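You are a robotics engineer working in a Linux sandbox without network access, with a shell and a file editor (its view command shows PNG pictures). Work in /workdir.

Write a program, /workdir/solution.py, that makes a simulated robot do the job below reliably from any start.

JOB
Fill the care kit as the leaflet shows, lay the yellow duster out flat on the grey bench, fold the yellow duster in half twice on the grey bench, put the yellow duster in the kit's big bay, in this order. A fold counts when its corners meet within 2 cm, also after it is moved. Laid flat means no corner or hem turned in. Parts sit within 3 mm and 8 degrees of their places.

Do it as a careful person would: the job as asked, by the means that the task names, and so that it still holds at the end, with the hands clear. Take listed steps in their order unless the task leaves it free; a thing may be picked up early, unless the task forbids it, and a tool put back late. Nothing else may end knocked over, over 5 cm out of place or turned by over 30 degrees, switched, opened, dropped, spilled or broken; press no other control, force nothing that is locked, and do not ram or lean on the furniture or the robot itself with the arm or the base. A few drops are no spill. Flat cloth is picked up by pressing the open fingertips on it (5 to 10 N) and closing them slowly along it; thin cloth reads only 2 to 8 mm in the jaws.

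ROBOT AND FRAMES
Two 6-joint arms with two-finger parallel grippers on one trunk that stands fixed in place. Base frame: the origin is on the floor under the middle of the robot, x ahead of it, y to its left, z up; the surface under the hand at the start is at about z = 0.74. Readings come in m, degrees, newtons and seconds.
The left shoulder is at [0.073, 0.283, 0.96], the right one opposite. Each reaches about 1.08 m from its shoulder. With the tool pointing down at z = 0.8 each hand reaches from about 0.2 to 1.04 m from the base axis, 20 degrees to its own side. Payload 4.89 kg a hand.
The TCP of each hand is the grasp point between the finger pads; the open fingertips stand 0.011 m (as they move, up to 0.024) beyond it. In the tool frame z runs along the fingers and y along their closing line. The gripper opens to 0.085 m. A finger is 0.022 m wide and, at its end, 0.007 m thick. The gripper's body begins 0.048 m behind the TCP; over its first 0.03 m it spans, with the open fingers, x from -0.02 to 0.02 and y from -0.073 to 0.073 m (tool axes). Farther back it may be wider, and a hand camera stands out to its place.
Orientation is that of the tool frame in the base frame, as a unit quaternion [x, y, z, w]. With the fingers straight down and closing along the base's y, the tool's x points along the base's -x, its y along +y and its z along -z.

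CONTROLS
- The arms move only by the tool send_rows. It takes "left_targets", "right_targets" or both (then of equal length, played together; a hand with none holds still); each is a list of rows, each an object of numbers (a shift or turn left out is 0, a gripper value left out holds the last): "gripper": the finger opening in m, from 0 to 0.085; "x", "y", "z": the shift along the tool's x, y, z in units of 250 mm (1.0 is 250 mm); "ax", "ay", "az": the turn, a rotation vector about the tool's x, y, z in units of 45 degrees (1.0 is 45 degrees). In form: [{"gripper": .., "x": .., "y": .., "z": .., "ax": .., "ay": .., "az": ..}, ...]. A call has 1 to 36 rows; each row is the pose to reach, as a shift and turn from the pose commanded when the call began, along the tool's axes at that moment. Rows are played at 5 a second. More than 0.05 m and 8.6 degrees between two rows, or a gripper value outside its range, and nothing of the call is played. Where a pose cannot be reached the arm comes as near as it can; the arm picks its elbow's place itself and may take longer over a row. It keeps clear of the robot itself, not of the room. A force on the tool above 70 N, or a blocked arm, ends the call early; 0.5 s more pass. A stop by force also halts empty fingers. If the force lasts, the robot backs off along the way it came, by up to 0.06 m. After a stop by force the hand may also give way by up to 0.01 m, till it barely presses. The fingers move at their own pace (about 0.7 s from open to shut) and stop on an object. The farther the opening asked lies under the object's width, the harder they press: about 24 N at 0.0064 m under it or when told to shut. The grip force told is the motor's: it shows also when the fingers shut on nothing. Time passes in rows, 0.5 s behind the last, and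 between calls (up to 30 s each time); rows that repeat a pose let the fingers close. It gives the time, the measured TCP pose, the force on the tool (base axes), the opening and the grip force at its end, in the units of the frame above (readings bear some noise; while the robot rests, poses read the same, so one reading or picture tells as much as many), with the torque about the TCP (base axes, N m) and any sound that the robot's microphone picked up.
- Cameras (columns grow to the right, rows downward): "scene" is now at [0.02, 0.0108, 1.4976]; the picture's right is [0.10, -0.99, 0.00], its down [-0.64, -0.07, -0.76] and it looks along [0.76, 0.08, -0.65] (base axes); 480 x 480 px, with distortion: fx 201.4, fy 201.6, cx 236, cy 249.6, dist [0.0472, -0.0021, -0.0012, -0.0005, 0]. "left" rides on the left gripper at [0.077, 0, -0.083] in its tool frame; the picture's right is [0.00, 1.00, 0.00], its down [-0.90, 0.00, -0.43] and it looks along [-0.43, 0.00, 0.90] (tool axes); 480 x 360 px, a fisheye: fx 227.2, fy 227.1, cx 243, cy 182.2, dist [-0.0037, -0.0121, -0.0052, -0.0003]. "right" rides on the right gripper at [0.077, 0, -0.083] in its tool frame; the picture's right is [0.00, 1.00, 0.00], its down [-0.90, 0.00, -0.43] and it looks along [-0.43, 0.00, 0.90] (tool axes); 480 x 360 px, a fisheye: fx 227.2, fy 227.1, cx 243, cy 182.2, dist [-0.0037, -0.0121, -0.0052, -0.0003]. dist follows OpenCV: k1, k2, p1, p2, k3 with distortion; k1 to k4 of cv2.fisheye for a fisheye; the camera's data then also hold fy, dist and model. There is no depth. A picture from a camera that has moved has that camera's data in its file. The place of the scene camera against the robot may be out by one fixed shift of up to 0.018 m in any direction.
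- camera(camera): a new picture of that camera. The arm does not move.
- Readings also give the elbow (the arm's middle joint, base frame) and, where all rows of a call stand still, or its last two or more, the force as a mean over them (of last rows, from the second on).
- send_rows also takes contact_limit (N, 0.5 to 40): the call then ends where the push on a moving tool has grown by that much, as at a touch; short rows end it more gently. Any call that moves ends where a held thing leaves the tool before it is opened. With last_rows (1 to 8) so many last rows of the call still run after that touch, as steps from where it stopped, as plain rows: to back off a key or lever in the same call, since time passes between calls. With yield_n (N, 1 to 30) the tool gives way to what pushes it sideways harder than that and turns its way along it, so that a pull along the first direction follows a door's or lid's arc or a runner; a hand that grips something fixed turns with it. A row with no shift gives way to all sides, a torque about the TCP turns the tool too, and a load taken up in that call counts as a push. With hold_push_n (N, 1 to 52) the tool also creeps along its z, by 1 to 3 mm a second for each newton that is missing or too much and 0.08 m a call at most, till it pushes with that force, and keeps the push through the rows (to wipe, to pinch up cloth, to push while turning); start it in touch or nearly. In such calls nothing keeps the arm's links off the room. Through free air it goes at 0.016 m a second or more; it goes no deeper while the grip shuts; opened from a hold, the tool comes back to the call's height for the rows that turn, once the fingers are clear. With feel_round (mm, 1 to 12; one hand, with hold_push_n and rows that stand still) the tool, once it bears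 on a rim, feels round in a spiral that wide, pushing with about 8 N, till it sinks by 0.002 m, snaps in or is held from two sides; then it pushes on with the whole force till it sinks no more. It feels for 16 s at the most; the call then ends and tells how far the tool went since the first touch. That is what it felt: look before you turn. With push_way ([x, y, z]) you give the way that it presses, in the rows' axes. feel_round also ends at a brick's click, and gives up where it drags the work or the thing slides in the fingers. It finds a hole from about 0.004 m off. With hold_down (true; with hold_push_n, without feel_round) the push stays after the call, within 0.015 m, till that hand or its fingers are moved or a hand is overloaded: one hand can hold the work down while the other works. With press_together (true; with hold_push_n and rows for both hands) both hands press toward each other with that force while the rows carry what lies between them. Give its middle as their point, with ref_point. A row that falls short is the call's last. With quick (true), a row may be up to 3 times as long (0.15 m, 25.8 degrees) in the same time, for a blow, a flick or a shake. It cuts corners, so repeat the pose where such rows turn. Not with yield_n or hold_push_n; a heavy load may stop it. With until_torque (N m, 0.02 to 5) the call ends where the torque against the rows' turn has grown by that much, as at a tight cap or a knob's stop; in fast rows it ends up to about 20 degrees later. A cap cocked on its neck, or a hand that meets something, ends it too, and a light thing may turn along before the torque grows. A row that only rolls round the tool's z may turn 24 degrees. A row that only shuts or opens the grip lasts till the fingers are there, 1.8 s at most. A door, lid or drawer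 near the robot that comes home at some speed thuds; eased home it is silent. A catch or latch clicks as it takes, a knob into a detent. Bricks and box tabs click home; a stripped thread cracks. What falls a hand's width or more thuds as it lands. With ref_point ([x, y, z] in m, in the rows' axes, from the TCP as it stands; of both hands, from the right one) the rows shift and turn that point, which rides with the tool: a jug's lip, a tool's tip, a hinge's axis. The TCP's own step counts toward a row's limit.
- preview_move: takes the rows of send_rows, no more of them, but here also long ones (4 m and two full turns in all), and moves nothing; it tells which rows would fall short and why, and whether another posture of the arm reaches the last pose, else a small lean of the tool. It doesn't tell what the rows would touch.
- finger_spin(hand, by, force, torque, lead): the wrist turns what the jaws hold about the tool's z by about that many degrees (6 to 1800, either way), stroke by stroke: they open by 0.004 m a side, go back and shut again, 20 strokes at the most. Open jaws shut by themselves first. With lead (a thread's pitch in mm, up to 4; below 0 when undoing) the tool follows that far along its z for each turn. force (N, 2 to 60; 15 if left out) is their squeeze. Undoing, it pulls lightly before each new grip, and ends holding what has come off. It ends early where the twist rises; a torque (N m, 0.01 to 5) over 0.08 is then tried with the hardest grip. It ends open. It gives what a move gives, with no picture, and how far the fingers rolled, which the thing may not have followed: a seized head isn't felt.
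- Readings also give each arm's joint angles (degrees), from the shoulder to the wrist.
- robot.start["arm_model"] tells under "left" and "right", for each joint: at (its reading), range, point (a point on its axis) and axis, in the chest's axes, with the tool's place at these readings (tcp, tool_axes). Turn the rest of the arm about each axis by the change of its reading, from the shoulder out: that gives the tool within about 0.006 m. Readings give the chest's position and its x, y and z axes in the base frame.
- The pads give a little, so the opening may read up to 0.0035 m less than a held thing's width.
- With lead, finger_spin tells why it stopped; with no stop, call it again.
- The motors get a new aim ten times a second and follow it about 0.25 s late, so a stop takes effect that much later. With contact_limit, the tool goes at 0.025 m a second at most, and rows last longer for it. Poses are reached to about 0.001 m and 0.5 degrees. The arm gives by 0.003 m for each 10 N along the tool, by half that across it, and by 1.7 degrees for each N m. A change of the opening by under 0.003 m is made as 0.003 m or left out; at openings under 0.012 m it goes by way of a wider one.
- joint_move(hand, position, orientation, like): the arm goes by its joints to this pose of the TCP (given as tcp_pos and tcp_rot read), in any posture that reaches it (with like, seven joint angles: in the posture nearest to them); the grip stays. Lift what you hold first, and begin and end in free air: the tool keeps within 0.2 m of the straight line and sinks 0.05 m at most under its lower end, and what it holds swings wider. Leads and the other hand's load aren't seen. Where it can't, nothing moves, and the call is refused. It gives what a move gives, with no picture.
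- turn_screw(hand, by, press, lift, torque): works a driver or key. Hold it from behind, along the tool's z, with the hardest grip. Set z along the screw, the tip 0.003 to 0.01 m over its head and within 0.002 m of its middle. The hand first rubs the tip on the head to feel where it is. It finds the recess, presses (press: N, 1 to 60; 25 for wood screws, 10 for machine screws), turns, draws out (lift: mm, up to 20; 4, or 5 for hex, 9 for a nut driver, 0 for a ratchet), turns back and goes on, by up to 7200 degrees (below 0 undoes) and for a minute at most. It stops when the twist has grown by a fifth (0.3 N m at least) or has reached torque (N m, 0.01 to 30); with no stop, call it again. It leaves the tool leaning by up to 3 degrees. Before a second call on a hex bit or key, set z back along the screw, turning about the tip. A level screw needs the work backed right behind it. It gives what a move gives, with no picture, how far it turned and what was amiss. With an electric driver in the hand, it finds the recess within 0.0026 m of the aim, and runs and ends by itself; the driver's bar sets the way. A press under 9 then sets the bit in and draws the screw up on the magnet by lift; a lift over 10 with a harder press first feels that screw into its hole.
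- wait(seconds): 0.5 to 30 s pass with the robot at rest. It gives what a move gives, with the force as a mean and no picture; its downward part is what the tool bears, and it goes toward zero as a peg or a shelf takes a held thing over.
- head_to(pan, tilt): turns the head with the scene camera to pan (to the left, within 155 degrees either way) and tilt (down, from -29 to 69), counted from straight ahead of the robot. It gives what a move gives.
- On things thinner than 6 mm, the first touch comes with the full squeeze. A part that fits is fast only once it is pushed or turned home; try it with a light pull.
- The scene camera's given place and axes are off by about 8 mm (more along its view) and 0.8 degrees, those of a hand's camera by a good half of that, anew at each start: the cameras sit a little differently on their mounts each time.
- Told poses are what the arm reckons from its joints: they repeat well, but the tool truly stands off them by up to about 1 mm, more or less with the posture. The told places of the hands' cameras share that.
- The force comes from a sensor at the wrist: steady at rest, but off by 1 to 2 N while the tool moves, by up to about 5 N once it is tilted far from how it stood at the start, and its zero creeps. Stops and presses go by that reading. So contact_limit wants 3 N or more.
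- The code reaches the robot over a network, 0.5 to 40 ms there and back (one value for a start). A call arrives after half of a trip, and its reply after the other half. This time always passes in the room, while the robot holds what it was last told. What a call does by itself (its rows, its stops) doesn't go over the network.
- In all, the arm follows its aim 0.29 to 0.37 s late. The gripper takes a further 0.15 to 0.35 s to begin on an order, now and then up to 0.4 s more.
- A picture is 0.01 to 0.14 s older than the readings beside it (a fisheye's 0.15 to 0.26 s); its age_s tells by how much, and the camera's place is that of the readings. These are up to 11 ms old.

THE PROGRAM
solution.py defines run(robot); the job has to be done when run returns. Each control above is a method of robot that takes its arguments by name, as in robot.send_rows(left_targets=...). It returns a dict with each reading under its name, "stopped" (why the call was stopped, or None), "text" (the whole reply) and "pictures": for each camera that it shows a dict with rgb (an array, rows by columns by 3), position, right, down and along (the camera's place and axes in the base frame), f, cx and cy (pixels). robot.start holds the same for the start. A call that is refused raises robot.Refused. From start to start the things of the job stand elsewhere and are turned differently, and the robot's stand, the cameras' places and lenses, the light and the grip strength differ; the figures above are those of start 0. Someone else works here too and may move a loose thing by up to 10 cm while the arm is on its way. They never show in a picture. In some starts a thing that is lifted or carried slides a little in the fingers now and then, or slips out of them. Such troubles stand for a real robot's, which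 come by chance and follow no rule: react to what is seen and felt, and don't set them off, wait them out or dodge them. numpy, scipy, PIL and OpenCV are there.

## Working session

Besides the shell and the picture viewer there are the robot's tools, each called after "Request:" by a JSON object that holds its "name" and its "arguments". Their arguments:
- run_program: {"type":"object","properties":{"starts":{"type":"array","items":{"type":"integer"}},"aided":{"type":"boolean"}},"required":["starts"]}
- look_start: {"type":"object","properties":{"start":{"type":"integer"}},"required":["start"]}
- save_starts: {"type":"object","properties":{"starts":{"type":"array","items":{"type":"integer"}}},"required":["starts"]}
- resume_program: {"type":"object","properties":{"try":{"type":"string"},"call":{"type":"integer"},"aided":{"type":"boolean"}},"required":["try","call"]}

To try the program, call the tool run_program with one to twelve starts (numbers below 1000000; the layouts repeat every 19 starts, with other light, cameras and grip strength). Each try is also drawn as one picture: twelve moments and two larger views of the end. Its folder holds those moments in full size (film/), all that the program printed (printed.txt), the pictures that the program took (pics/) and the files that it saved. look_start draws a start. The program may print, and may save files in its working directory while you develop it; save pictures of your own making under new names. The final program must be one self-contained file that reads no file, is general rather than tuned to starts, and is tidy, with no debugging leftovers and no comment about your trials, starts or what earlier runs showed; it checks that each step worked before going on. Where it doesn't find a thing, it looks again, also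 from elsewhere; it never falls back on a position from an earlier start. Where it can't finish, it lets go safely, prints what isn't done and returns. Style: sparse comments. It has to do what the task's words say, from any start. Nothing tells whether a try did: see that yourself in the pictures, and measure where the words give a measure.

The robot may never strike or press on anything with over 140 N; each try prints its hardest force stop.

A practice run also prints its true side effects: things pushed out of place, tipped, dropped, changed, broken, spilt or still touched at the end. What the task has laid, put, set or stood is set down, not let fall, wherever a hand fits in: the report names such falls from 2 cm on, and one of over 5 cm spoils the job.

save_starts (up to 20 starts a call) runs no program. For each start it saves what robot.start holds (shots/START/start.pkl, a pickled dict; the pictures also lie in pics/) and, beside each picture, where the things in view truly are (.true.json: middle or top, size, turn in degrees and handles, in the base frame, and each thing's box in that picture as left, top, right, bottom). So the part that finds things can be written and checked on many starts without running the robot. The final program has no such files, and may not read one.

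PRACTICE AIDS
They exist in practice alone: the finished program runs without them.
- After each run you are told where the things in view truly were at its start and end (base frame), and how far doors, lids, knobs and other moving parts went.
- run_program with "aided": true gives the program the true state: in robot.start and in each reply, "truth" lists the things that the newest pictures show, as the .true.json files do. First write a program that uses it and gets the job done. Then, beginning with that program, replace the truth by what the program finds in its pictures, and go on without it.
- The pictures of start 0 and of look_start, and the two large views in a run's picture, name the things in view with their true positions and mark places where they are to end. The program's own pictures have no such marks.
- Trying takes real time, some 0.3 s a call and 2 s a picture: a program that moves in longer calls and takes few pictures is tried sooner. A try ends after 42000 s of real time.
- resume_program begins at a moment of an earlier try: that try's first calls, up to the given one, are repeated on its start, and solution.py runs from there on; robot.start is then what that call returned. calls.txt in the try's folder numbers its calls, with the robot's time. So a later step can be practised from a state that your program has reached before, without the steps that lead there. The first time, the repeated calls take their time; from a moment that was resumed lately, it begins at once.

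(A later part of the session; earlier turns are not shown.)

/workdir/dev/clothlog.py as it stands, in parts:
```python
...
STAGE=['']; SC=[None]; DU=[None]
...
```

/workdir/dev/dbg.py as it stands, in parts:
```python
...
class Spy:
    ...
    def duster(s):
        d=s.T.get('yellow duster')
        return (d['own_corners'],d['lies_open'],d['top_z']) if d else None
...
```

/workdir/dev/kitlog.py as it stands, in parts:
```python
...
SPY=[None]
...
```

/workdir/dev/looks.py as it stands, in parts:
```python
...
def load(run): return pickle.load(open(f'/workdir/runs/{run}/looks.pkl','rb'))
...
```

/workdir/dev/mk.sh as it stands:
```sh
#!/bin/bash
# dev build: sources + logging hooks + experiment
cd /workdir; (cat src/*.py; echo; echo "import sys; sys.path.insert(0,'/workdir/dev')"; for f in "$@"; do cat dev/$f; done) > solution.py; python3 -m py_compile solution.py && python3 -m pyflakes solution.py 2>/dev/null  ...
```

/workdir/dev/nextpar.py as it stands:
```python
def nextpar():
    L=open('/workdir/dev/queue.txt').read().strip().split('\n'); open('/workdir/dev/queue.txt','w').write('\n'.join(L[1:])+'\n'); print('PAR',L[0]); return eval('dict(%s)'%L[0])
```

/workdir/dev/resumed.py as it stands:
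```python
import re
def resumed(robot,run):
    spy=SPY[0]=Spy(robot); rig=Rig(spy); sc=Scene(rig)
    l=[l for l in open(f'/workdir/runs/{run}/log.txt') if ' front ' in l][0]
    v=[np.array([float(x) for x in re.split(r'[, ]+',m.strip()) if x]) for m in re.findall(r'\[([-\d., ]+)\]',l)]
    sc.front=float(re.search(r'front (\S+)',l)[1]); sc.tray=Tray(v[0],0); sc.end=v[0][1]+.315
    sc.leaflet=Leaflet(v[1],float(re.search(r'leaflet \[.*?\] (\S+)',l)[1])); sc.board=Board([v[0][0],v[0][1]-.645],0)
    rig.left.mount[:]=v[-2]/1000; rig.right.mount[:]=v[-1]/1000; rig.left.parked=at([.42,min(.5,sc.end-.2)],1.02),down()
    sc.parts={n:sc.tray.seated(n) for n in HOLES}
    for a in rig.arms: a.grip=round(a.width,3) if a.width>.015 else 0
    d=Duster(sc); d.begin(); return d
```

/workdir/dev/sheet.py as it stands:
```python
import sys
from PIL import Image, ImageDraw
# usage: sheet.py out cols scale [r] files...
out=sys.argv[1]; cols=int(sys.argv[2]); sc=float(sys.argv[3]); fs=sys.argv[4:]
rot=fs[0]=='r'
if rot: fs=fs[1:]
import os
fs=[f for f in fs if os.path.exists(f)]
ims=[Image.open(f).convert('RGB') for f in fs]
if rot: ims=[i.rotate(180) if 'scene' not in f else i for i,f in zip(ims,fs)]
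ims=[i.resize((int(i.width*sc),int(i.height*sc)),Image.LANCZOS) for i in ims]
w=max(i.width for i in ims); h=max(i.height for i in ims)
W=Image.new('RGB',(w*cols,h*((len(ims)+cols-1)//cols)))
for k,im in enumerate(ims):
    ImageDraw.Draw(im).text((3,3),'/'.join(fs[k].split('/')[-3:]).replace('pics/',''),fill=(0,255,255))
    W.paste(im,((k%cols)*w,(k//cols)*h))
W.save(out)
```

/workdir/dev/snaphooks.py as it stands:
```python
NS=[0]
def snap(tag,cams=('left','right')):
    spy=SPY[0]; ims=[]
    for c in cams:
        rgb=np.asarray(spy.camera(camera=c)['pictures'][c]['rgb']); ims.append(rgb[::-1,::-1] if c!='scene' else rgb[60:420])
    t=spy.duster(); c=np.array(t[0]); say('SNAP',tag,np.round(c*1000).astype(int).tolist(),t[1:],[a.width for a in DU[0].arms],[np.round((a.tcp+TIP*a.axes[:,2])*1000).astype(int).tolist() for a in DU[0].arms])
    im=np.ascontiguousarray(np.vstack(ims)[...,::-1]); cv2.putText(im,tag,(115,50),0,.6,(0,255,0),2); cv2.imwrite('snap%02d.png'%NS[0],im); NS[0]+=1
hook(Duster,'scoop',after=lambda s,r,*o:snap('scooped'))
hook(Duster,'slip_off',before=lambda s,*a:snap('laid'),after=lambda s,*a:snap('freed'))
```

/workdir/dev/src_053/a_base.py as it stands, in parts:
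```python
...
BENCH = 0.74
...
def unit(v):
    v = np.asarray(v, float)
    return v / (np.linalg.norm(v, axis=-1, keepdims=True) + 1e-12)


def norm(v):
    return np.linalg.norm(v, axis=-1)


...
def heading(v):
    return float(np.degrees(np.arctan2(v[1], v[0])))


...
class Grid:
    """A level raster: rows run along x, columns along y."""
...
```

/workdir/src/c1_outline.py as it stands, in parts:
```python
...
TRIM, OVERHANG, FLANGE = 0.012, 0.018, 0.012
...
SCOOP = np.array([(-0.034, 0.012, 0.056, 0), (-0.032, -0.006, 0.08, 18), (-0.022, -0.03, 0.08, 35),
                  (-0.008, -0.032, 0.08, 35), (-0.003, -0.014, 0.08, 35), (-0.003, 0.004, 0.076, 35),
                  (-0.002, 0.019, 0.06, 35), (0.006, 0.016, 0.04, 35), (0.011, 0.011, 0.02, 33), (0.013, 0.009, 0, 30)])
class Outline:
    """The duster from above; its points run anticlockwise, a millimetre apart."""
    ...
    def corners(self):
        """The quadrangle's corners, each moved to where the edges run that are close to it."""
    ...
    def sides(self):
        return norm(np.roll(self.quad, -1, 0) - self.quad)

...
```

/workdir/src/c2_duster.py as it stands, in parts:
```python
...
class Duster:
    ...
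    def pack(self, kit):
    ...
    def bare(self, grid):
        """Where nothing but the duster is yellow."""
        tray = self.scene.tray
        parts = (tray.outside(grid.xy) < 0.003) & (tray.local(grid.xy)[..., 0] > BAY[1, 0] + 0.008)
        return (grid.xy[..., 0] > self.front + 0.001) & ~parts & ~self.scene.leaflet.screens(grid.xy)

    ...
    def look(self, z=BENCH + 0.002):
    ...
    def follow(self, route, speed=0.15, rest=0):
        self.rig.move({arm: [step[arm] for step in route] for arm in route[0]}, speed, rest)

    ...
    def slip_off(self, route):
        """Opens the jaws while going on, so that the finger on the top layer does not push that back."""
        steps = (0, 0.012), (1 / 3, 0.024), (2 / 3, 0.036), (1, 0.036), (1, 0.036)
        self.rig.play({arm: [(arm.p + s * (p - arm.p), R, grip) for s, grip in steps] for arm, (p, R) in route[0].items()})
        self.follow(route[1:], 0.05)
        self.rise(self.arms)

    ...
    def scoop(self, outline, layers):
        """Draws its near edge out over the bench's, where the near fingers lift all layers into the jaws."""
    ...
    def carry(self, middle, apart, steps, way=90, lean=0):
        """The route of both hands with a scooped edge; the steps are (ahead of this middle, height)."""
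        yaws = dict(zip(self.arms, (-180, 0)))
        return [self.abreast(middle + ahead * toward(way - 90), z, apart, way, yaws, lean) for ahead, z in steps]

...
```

```bash
cd /workdir; tail -n 3 runs/073_start101/log.txt | cut -c1-250; grep -h "SNAP" runs/073_start101/log.txt runs/071_start105/log.txt | cut -c1-200; python3 dev/sheet.py dev/a.png 4 0.8 runs/073_start101/snap0[0123].png runs/071_start105/snap0[0124].png
```

```text
  File "solution.py", line 370, in move
    raise Trouble(stopped)
<run_path>.Trouble: stopped in row 1 (left hand): the held thing left the tool; the commanded pose is now the measured one
[13 605s 93r] SNAP scooped [[546, -46, 772], [548, -40, 768], [843, -59, 741], [837, -68, 745]] (0.48, 0.777) [0.0029, 0.0023] [[555, 75, 757], [554, -50, 757]]
[19 612s 144r] SNAP laid [[805, -50, 789], [805, -44, 784], [843, -59, 741], [838, -67, 746]] (0.25, 0.793) [0.0029, 0.0023] [[809, 71, 772], [805, -55, 771]]
[24 616s 161r] SNAP freed [[860, -60, 741], [835, -52, 752], [843, -59, 741], [838, -68, 746]] (0.27, 0.77) [0.0364, 0.0359] [[853, 70, 815], [849, -56, 816]]
[49 674s 362r] SNAP missed [[541, 58, 781], [552, 52, 761], [533, 59, 741], [539, 67, 750]] (0.25, 0.784) [0.0021, 0.0036] [[555, 52, 757], [555, -69, 758]]
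[60 695s 490r] SNAP missed [[529, 46, 796], [552, 48, 762], [542, 55, 774], [541, 60, 781]] (0.23, 0.796) [0.006, 0.0023] [[555, 52, 757], [555, -68, 757]]
[13 416s 84r] SNAP scooped [[344, 59, 777], [639, 64, 741], [637, 67, 744], [345, 48, 777]] (0.5, 0.778) [0.0029, 0.0029] [[355, 49, 757], [355, -71, 758]]
[19 423s 137r] SNAP laid [[601, 67, 795], [640, 64, 741], [637, 67, 744], [603, 56, 793]] (0.27, 0.795) [0.0029, 0.0029] [[602, 57, 771], [607, -62, 771]]
[24 427s 152r] SNAP freed [[633, 72, 763], [640, 64, 741], [638, 66, 745], [638, 70, 757]] (0.27, 0.763) [0.0358, 0.0355] [[645, 59, 815], [650, -61, 815]]
[49 486s 374r] SNAP scooped [[341, -69, 785], [344, -65, 776], [343, -66, 779], [338, -71, 787]] (0.24, 0.787) [0.0035, 0.0038] [[355, 73, 758], [355, -66, 758]]
[54 499s 481r] SNAP laid [[456, 262, 801], [453, 267, 792], [454, 266, 795], [454, 261, 804]] (0.21, 0.804) [0.0035, 0.0038] [[455, 404, 770], [454, 266, 771]]
[59 508s 526r] SNAP freed [[414, 258, 761], [406, 264, 747], [408, 263, 750], [408, 256, 760]] (0.27, 0.764) [0.0365, 0.0358] [[413, 404, 826], [412, 265, 826]]
```

View /workdir/dev/a.png

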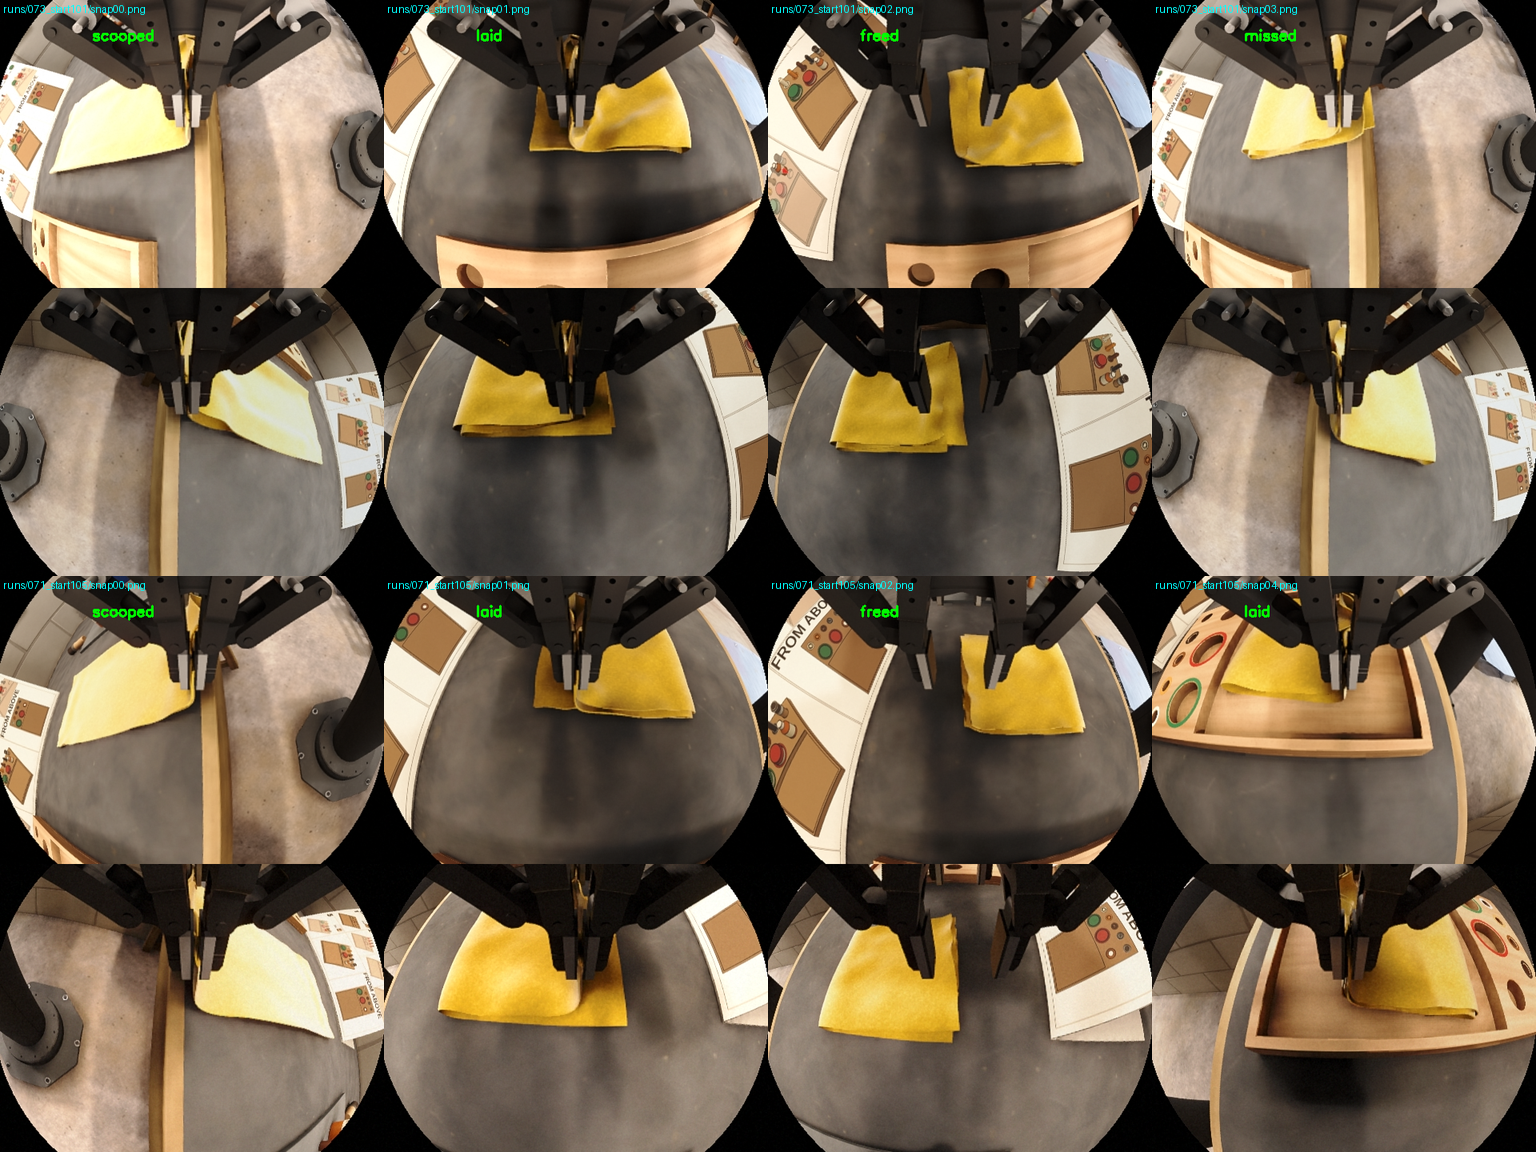

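```bash
cd /workdir && ls runs | sed 's/_start.*//' | uniq -c | awk '$1>3' | tr '\n' ' '; cat > dev/ph.py <<'EOF'
import sys,glob,pickle,numpy as np
# pinch history of each corner, and its role in the packet
for d in sorted(sum((glob.glob(f'/workdir/runs/{r}_start*') for r in sys.argv[1:]),[]),key=lambda d:(d.split('_start')[0],int(d.split('start')[1]))):
    try: R=pickle.load(open(d+'/looks.pkl','rb'))
    except Exception: continue
    hist=[[] for _ in range(4)]; strip=pack=None; n=0
    for r in R:
        if not r['true']: continue
        C=np.array(r['true'][0])
        if r['stage']=='spread' and 'spots' in r and strip is None:
            n+=1; S=np.array(r['spots']); D=np.linalg.norm(S[:,None,:2]-C[:,:2],axis=2); k=D.argmin(1)
            if r is not R[-1] and R[R.index(r)+1 if False else [id(x) for x in R].index(id(r))+1]['stage']=='fold': continue
            for j,kk in enumerate(k):
                if D[j,kk]<.06: hist[kk].append((n,int(k[1-j]) if len(k)>1 and D[1-j,k[1-j]]<.09 else -1))
        elif r['stage']=='fold' and strip is None: strip=C
        elif r['stage']=='fold_again' and np.ptp(C[:,0])<.07 and pack is None: pack=C
    if strip is None or pack is None: continue
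    near=np.argsort(strip[:,0])[:2]; far=np.argsort(strip[:,0])[2:]
    inner,outer=near[np.argsort(pack[near,2])]
    def h(k,mate): return ''.join('%s%d'%('P' if m==mate else 'x' if m>=0 else '?',n-1-i) for i,m in hist[k])
    P=(pack-[*pack[far,:2].mean(0),.74])*1000
    print(d[-12:],'n',n-1,'spread %.0f'%np.linalg.norm(P[:,None]-P,axis=2).max(),'inner',P[inner].round().astype(int),h(inner,outer).ljust(8),'outer',P[outer].round().astype(int),h(outer,inner).ljust(8),'far',h(far[0],far[1]),h(far[1],far[0]))
EOF
python3 dev/ph.py 056 057 058 060
```

```text
      4 006      12 007      12 023      12 029      10 031      10 034      12 035      12 036      12 053      12 056      12 059      12 060 /056_start17 n 3 spread 25 inner [11 -3  2] P1       outer [-6 -1  9] x2P1     far x2P0 P0
/056_start39 n 11 spread 20 inner [11  3  5] x10x9    outer [  4 -13  14] x5x4?3x2x1 far x9?8x1P0 ?6x5x4x2P0
/056_start40 n 8 spread 34 inner [10 -3  7] ?7x6x4P3 outer [-18 -14  22] P3x1     far x6?5x4P2x1P0 P2P0
/056_start42 n 4 spread 8 inner [-1  3  4]          outer [-4 -4  6] ?3x2     far x2P1P0 P1P0
/056_start44 n 13 spread 10 inner [3 1 8] x12x11?9x8P7?6x5P3x1 outer [1 4 9] P7P3x2   far x12x8x5P4x2P0 x11P10P4x1P0
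/056_start47 n 3 spread 7 inner [ 2 -5  4]          outer [-1  2  6] x1       far x1P0 ?2P0
/056_start49 n 7 spread 16 inner [ 6  9 11] P3x2     outer [ 9  6 12] ?4P3     far P1P0 x6x5x2P1P0
/056_start51 n 2 spread 17 inner [ 2 -5  5] x1       outer [  1 -15   9]          far P0 P0
/056_start52 n 5 spread 16 inner [7 0 4]          outer [-5 -6 13] x4x1     far x4x3P2P0 P2x1P0
/056_start56 n 3 spread 10 inner [5 2 3] P1       outer [-3 -4  6] x2P1     far x2P0 P0
060_start100 n 3 spread 17 inner [-10  -2  14]          outer [-2 -2 18] x1       far x1P0 x2P0
060_start101 n 11 spread 25 inner [ 7 -1  5] P9P8P5P3x2P1 outer [-15   7  14] x10P8P5x4P3P1 far x10P7x2P0 P7P6x4P0
060_start102 n 4 spread 18 inner [-15   4   7] x1       outer [ 0 -4 12] x3x2     far x3x2P0 x1P0
060_start103 n 4 spread 16 inner [ 1 11  7] P2x1     outer [-6  8  8] x3P2     far x3x1P0 P0
060_start104 n 3 spread 13 inner [ 5 -8  3]          outer [-4 -3  5] x1       far ?2P0 x1P0
060_start105 n 8 spread 33 inner [ 2 -3 18] ?4x3x2P1 outer [-24  -1  24] x7x6x5P1 far P0 x6x5x3P0
060_start106 n 3 spread 10 inner [ 5 -1  2] P2x1     outer [-3  2  7]          far P0 x1P0
060_start107 n 3 spread 33 inner [7 4 3]          outer [-18  -9  21] ?2x1     far P0 x1P0
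060_start108 n 5 spread 18 inner [11  1  3] P2x1     outer [-5  2 11] x4x3P2   far x4x3x1P0 P0
060_start109 n 4 spread 13 inner [8 6 6] P2x1     outer [2 1 7] x3P2     far x3x1P0 P0
060_start110 n 3 spread 18 inner [11 -6  5] x1       outer [  7 -11  11]          far x1P0 x2P0
060_start111 n 3 spread 12 inner [7 1 4] x2x1     outer [-4  3  9]          far x1P0 x2P0
```

```bash
cd /workdir && cat > dev/exp30.py <<'EOF'
from nextpar import nextpar
@quiet
def run(robot):
    global SCOOP,FLANGE
    P=nextpar(); d=resumed(robot,P['run']); STAGE[0]='fold'
    deep=P.get('deep',0); SCOOP=SCOOP+np.outer([0,0,0,0,0,0,0,.4,.8,1],[deep,0,0,0])+np.outer([0,0,0,0,0,0,.3,.4,.2,0],[0,deep,0,0]); FLANGE+=deep
    o=d.look(BENCH+.004); t=np.array(SPY[0].duster()[0]); d.loose=1 if t[:,1].mean()>o.middle[1] else -1
    edge,apart,bite=d.scoop(o,2); self=d
    length=o.sides()[1::2].mean()-bite+FLANGE
    self.follow(self.carry(edge, apart, [(0.05, 0.8), (0.14, 0.855)]), 0.08, 2)
    grid = Grid(edge + [length - 0.09, -0.13, 0], edge + [length + 0.03, 0.13, 0], 0.001)
    _, _, c, e = Outline([self.rig.look(arm) for arm in self.arms], grid, self.bare(grid), BENCH + 0.003).corners()
    middle = (c + e) / 2 + self.loose * ((norm(e - c) - apart) / 2 - 0.012) * unit(e - c)
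    z=P['z']; x=-bite-(z-.749)*.4+P.get('x',0)
    route = self.carry(middle, apart, [(x-.032,max(z+.033,.8)),(x-.003,z+.008),(x,z),(x+.021,z+.002),(x+.045,max(z+.004,.765))], heading(e - c),P.get('lean',0))
    self.follow(route[:3], 0.06, 1)
    self.slip_off(route[3:])
EOF
cat > dev/queue.txt <<'EOF'
run='060_start105',deep=.012,z=.752
run='060_start105',deep=.012,z=.772
run='060_start105',deep=0,z=.765,lean=25
run='060_start101',deep=.012,z=.752
run='060_start101',deep=.012,z=.765,lean=20
EOF
dev/mk.sh kitlog.py clothlog.py snaphooks.py resumed.py exp30.py
```

```text
(no output)
```

Request:
{"name": "resume_program", "arguments": {"try": "060_start105", "call": 144, "aided": true}}

```text
start 105: the program ran to its end; ended at 417 s after 11 calls; force stops 0; side effects: duster is still touched; picture: runs/075_start105/film.png
truly, at the start (base frame, m): green wax tin middle [0.633, -0.327, 0.766], turned 154.0 degrees; red wax tin middle [0.395, -0.347, 0.763], turned 18.0 degrees; oil bottle middle [0.602, -0.246, 0.79], turned -179.0 degrees; cream filler stick middle [0.457, -0.381, 0.783], turned -86.0 degrees; orange filler stick middle [0.473, -0.325, 0.783], turned -86.0 degrees; brown filler stick middle [0.552, -0.249, 0.783], turned -86.0 degrees; black filler stick middle [0.547, -0.312, 0.783], turned -86.0 degrees; round wax brush middle [0.745, -0.252, 0.753], turned -85.0 degrees; yellow duster middle [0.538, -0.035, 0.762], its own corners [[0.598, 0.028, 0.741], [0.641, -0.07, 0.745], [0.504, -0.014, 0.798], [0.517, 0.04, 0.744]], 21% lying open; grey bench top [0.695, 0.01, 0.74], turned -90.0 degrees; kit's big bay top [0.494, 0.335, 0.746], turned -90.0 degrees; care kit tray middle [0.555, 0.335, 0.751], turned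 -90.0 degrees; care kit leaflet middle [0.852, 0.115, 0.873], turned -94.0 degrees; polish parts board middle [0.557, -0.311, 0.744], turned -86.0 degrees
truly, at the end (base frame, m): green wax tin middle [0.633, -0.327, 0.766], turned 154.0 degrees; red wax tin middle [0.395, -0.347, 0.763], turned 18.0 degrees; oil bottle middle [0.602, -0.246, 0.79], turned -179.0 degrees; cream filler stick middle [0.457, -0.381, 0.783], turned -86.0 degrees; orange filler stick middle [0.473, -0.325, 0.783], turned -86.0 degrees; brown filler stick middle [0.552, -0.249, 0.783], turned -86.0 degrees; black filler stick middle [0.547, -0.312, 0.783], turned -86.0 degrees; round wax brush middle [0.745, -0.252, 0.753], turned -85.0 degrees; yellow duster middle [0.489, -0.01, 0.745], its own corners [[0.359, 0.058, 0.771], [0.643, 0.061, 0.741], [0.641, 0.064, 0.744], [0.361, 0.045, 0.769]], 48% lying open; grey bench top [0.695, 0.01, 0.74], turned -90.0 degrees; kit's big bay top [0.494, 0.335, 0.746], turned -90.0 degrees; polish parts board middle [0.557, -0.311, 0.744], turned -86.0 degrees; care kit tray middle [0.555, 0.335, 0.751], turned -90.0 degrees
```

Request:
{"name": "resume_program", "arguments": {"try": "060_start105", "call": 144, "aided": true}}

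```text
start 105: the program ran to its end; ended at 417 s after 11 calls; force stops 0; side effects: duster is still touched; picture: runs/076_start105/film.png
truly, at the start (base frame, m): green wax tin middle [0.633, -0.327, 0.766], turned 154.0 degrees; red wax tin middle [0.395, -0.347, 0.763], turned 18.0 degrees; oil bottle middle [0.602, -0.246, 0.79], turned -179.0 degrees; cream filler stick middle [0.457, -0.381, 0.783], turned -86.0 degrees; orange filler stick middle [0.473, -0.325, 0.783], turned -86.0 degrees; brown filler stick middle [0.552, -0.249, 0.783], turned -86.0 degrees; black filler stick middle [0.547, -0.312, 0.783], turned -86.0 degrees; round wax brush middle [0.745, -0.252, 0.753], turned -85.0 degrees; yellow duster middle [0.538, -0.035, 0.762], its own corners [[0.598, 0.028, 0.741], [0.641, -0.07, 0.745], [0.504, -0.014, 0.798], [0.517, 0.04, 0.744]], 21% lying open; grey bench top [0.695, 0.01, 0.74], turned -90.0 degrees; kit's big bay top [0.494, 0.335, 0.746], turned -90.0 degrees; care kit tray middle [0.555, 0.335, 0.751], turned -90.0 degrees; care kit leaflet middle [0.852, 0.115, 0.873], turned -94.0 degrees; polish parts board middle [0.557, -0.311, 0.744], turned -86.0 degrees
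truly, at the end (base frame, m): green wax tin middle [0.633, -0.327, 0.766], turned 154.0 degrees; red wax tin middle [0.395, -0.347, 0.763], turned 18.0 degrees; oil bottle middle [0.602, -0.246, 0.79], turned -179.0 degrees; cream filler stick middle [0.457, -0.381, 0.783], turned -86.0 degrees; orange filler stick middle [0.473, -0.325, 0.783], turned -86.0 degrees; brown filler stick middle [0.552, -0.249, 0.783], turned -86.0 degrees; black filler stick middle [0.547, -0.312, 0.783], turned -86.0 degrees; round wax brush middle [0.745, -0.252, 0.753], turned -85.0 degrees; yellow duster middle [0.486, -0.011, 0.744], its own corners [[0.376, 0.05, 0.761], [0.637, 0.064, 0.741], [0.634, 0.067, 0.744], [0.374, 0.038, 0.762]], 47% lying open; grey bench top [0.695, 0.01, 0.74], turned -90.0 degrees; kit's big bay top [0.494, 0.335, 0.746], turned -90.0 degrees; polish parts board middle [0.557, -0.311, 0.744], turned -86.0 degrees; care kit tray middle [0.555, 0.335, 0.751], turned -90.0 degrees
```

Request:
{"name": "resume_program", "arguments": {"try": "060_start105", "call": 144, "aided": true}}

```text
start 105: the program ran to its end; ended at 428 s after 24 calls; force stops 0; side effects: none; picture: runs/077_start105/film.png
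truly, at the start (base frame, m): green wax tin middle [0.633, -0.327, 0.766], turned 154.0 degrees; red wax tin middle [0.395, -0.347, 0.763], turned 18.0 degrees; oil bottle middle [0.602, -0.246, 0.79], turned -179.0 degrees; cream filler stick middle [0.457, -0.381, 0.783], turned -86.0 degrees; orange filler stick middle [0.473, -0.325, 0.783], turned -86.0 degrees; brown filler stick middle [0.552, -0.249, 0.783], turned -86.0 degrees; black filler stick middle [0.547, -0.312, 0.783], turned -86.0 degrees; round wax brush middle [0.745, -0.252, 0.753], turned -85.0 degrees; yellow duster middle [0.538, -0.035, 0.762], its own corners [[0.598, 0.028, 0.741], [0.641, -0.07, 0.745], [0.504, -0.014, 0.798], [0.517, 0.04, 0.744]], 21% lying open; grey bench top [0.695, 0.01, 0.74], turned -90.0 degrees; kit's big bay top [0.494, 0.335, 0.746], turned -90.0 degrees; care kit tray middle [0.555, 0.335, 0.751], turned -90.0 degrees; care kit leaflet middle [0.852, 0.115, 0.873], turned -94.0 degrees; polish parts board middle [0.557, -0.311, 0.744], turned -86.0 degrees
truly, at the end (base frame, m): green wax tin middle [0.633, -0.327, 0.766], turned 154.0 degrees; red wax tin middle [0.395, -0.347, 0.763], turned 18.0 degrees; oil bottle middle [0.602, -0.246, 0.79], turned -179.0 degrees; orange filler stick middle [0.473, -0.325, 0.783], turned -86.0 degrees; brown filler stick middle [0.552, -0.249, 0.783], turned -86.0 degrees; black filler stick middle [0.547, -0.312, 0.783], turned -86.0 degrees; round wax brush middle [0.745, -0.252, 0.753], turned -85.0 degrees; yellow duster middle [0.566, -0.008, 0.744], its own corners [[0.634, 0.067, 0.755], [0.642, 0.061, 0.741], [0.64, 0.064, 0.742], [0.638, 0.064, 0.752]], 27% lying open; grey bench top [0.695, 0.01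, 0.74], turned -90.0 degrees; kit's big bay top [0.494, 0.335, 0.746], turned -90.0 degrees; care kit leaflet middle [0.852, 0.115, 0.873], turned -94.0 degrees; polish parts board middle [0.557, -0.311, 0.744], turned -86.0 degrees; care kit tray middle [0.555, 0.335, 0.751], turned -90.0 degrees
```

Request:
{"name": "resume_program", "arguments": {"try": "060_start101", "call": 216, "aided": true}}

```text
start 101: the program ran to its end; ended at 606 s after 11 calls; force stops 0; side effects: duster is still touched; picture: runs/078_start101/film.png
truly, at the start (base frame, m): green wax tin middle [0.892, -0.367, 0.763], turned -48.0 degrees; red wax tin middle [0.668, -0.29, 0.766], turned -83.0 degrees; oil bottle middle [0.802, -0.335, 0.79], turned -70.0 degrees; cream filler stick middle [0.617, -0.42, 0.783], turned -97.0 degrees; orange filler stick middle [0.643, -0.369, 0.783], turned -97.0 degrees; brown filler stick middle [0.736, -0.309, 0.783], turned -97.0 degrees; black filler stick middle [0.719, -0.37, 0.783], turned -97.0 degrees; round wax brush middle [0.81, -0.434, 0.788], turned -83.0 degrees; yellow duster middle [0.729, -0.073, 0.761], its own corners [[0.77, -0.007, 0.741], [0.832, -0.083, 0.743], [0.684, -0.052, 0.79], [0.663, 0.025, 0.741]], 21% lying open; grey bench top [0.895, -0.04, 0.74], turned -90.0 degrees; kit's big bay top [0.694, 0.285, 0.746], turned -90.0 degrees; care kit tray middle [0.755, 0.285, 0.751], turned -90.0 degrees; polish parts board middle [0.728, -0.371, 0.744], turned -97.0 degrees
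truly, at the end (base frame, m): green wax tin middle [0.892, -0.367, 0.763], turned -48.0 degrees; red wax tin middle [0.668, -0.29, 0.766], turned -83.0 degrees; oil bottle middle [0.803, -0.335, 0.79], turned -70.0 degrees; orange filler stick middle [0.643, -0.369, 0.783], turned -97.0 degrees; brown filler stick middle [0.756, -0.308, 0.756], turned -99.0 degrees; black filler stick middle [0.719, -0.37, 0.783], turned -97.0 degrees; yellow duster middle [0.688, 0.012, 0.745], its own corners [[0.543, -0.055, 0.754], [0.535, -0.042, 0.751], [0.843, -0.063, 0.741], [0.84, -0.07, 0.745]], 48% lying open; grey bench top [0.895, -0.04, 0.74], turned -90.0 degrees; kit's big bay top [0.694, 0.285, 0.746], turned -90.0 degrees; care kit tray middle [0.755, 0.285, 0.751], turned -90.0 degrees; polish parts board middle [0.728, -0.371, 0.744], turned -97.0 degrees
```

Request:
{"name": "resume_program", "arguments": {"try": "060_start101", "call": 216, "aided": true}}

```text
start 101: the program ran to its end; ended at 617 s after 24 calls; force stops 0; side effects: none; picture: runs/079_start101/film.png
truly, at the start (base frame, m): green wax tin middle [0.892, -0.367, 0.763], turned -48.0 degrees; red wax tin middle [0.668, -0.29, 0.766], turned -83.0 degrees; oil bottle middle [0.802, -0.335, 0.79], turned -70.0 degrees; cream filler stick middle [0.617, -0.42, 0.783], turned -97.0 degrees; orange filler stick middle [0.643, -0.369, 0.783], turned -97.0 degrees; brown filler stick middle [0.736, -0.309, 0.783], turned -97.0 degrees; black filler stick middle [0.719, -0.37, 0.783], turned -97.0 degrees; round wax brush middle [0.81, -0.434, 0.788], turned -83.0 degrees; yellow duster middle [0.729, -0.073, 0.761], its own corners [[0.77, -0.007, 0.741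], [0.832, -0.083, 0.743], [0.684, -0.052, 0.79], [0.663, 0.025, 0.741]], 21% lying open; grey bench top [0.895, -0.04, 0.74], turned -90.0 degrees; kit's big bay top [0.694, 0.285, 0.746], turned -90.0 degrees; care kit tray middle [0.755, 0.285, 0.751], turned -90.0 degrees; polish parts board middle [0.728, -0.371, 0.744], turned -97.0 degrees
truly, at the end (base frame, m): red wax tin middle [0.668, -0.29, 0.766], turned -83.0 degrees; yellow duster middle [0.761, 0.01, 0.746], its own corners [[0.817, -0.066, 0.754], [0.816, -0.046, 0.764], [0.843, -0.062, 0.741], [0.84, -0.07, 0.746]], 28% lying open; grey bench top [0.895, -0.04, 0.74], turned -90.0 degrees; kit's big bay top [0.694, 0.285, 0.746], turned -90.0 degrees; care kit leaflet middle [1.071, -0.018, 0.873], turned -96.0 degrees; care kit tray middle [0.755, 0.285, 0.751], turned -90.0 degrees; polish parts board middle [0.728, -0.371, 0.744], turned -97.0 degrees
```

```bash
cd /workdir && for r in 075 076 077 078 079; do grep -h "PAR\|SNAP\|FAIL\|Trouble" runs/${r}_*/log.txt | cut -c1-190; done
```

```text
PAR run='060_start105',deep=.012,z=.752
    raise Trouble("the fingers did not get hold of it")
<run_path>.Trouble: the fingers did not get hold of it
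PAR run='060_start105',deep=.012,z=.772
    raise Trouble("the fingers did not get hold of it")
<run_path>.Trouble: the fingers did not get hold of it
PAR run='060_start105',deep=0,z=.765,lean=25
[13 416s 78r] SNAP scooped [[344, 57, 778], [642, 62, 741], [639, 64, 743], [344, 50, 779]] (0.5, 0.779) [0.0026, 0.0026] [[355, 49, 758], [355, -70, 758]]
[19 424s 133r] SNAP laid [[617, 61, 788], [642, 61, 741], [639, 64, 744], [617, 54, 786]] (0.27, 0.788) [0.0026, 0.0026] [[607, 53, 765], [610, -66, 765]]
[24 428s 146r] SNAP freed [[634, 67, 755], [642, 61, 741], [640, 64, 742], [638, 64, 752]] (0.27, 0.756) [0.0365, 0.0365] [[652, 54, 809], [655, -65, 808]]
PAR run='060_start101',deep=.012,z=.752
    raise Trouble("the fingers did not get hold of it")
<run_path>.Trouble: the fingers did not get hold of it
PAR run='060_start101',deep=.012,z=.765,lean=20
[13 606s 90r] SNAP scooped [[562, -56, 765], [564, -39, 763], [843, -62, 741], [840, -70, 745]] (0.48, 0.768) [0.0021, 0.0029] [[567, 77, 757], [567, -49, 758]]
[19 613s 148r] SNAP laid [[797, -62, 773], [797, -45, 770], [843, -62, 741], [840, -70, 745]] (0.28, 0.779) [0.0021, 0.0023] [[800, 69, 765], [795, -56, 764]]
[24 617s 164r] SNAP freed [[817, -66, 754], [816, -46, 764], [843, -62, 741], [840, -70, 746]] (0.28, 0.772) [0.0364, 0.0364] [[845, 68, 809], [840, -58, 807]]
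```

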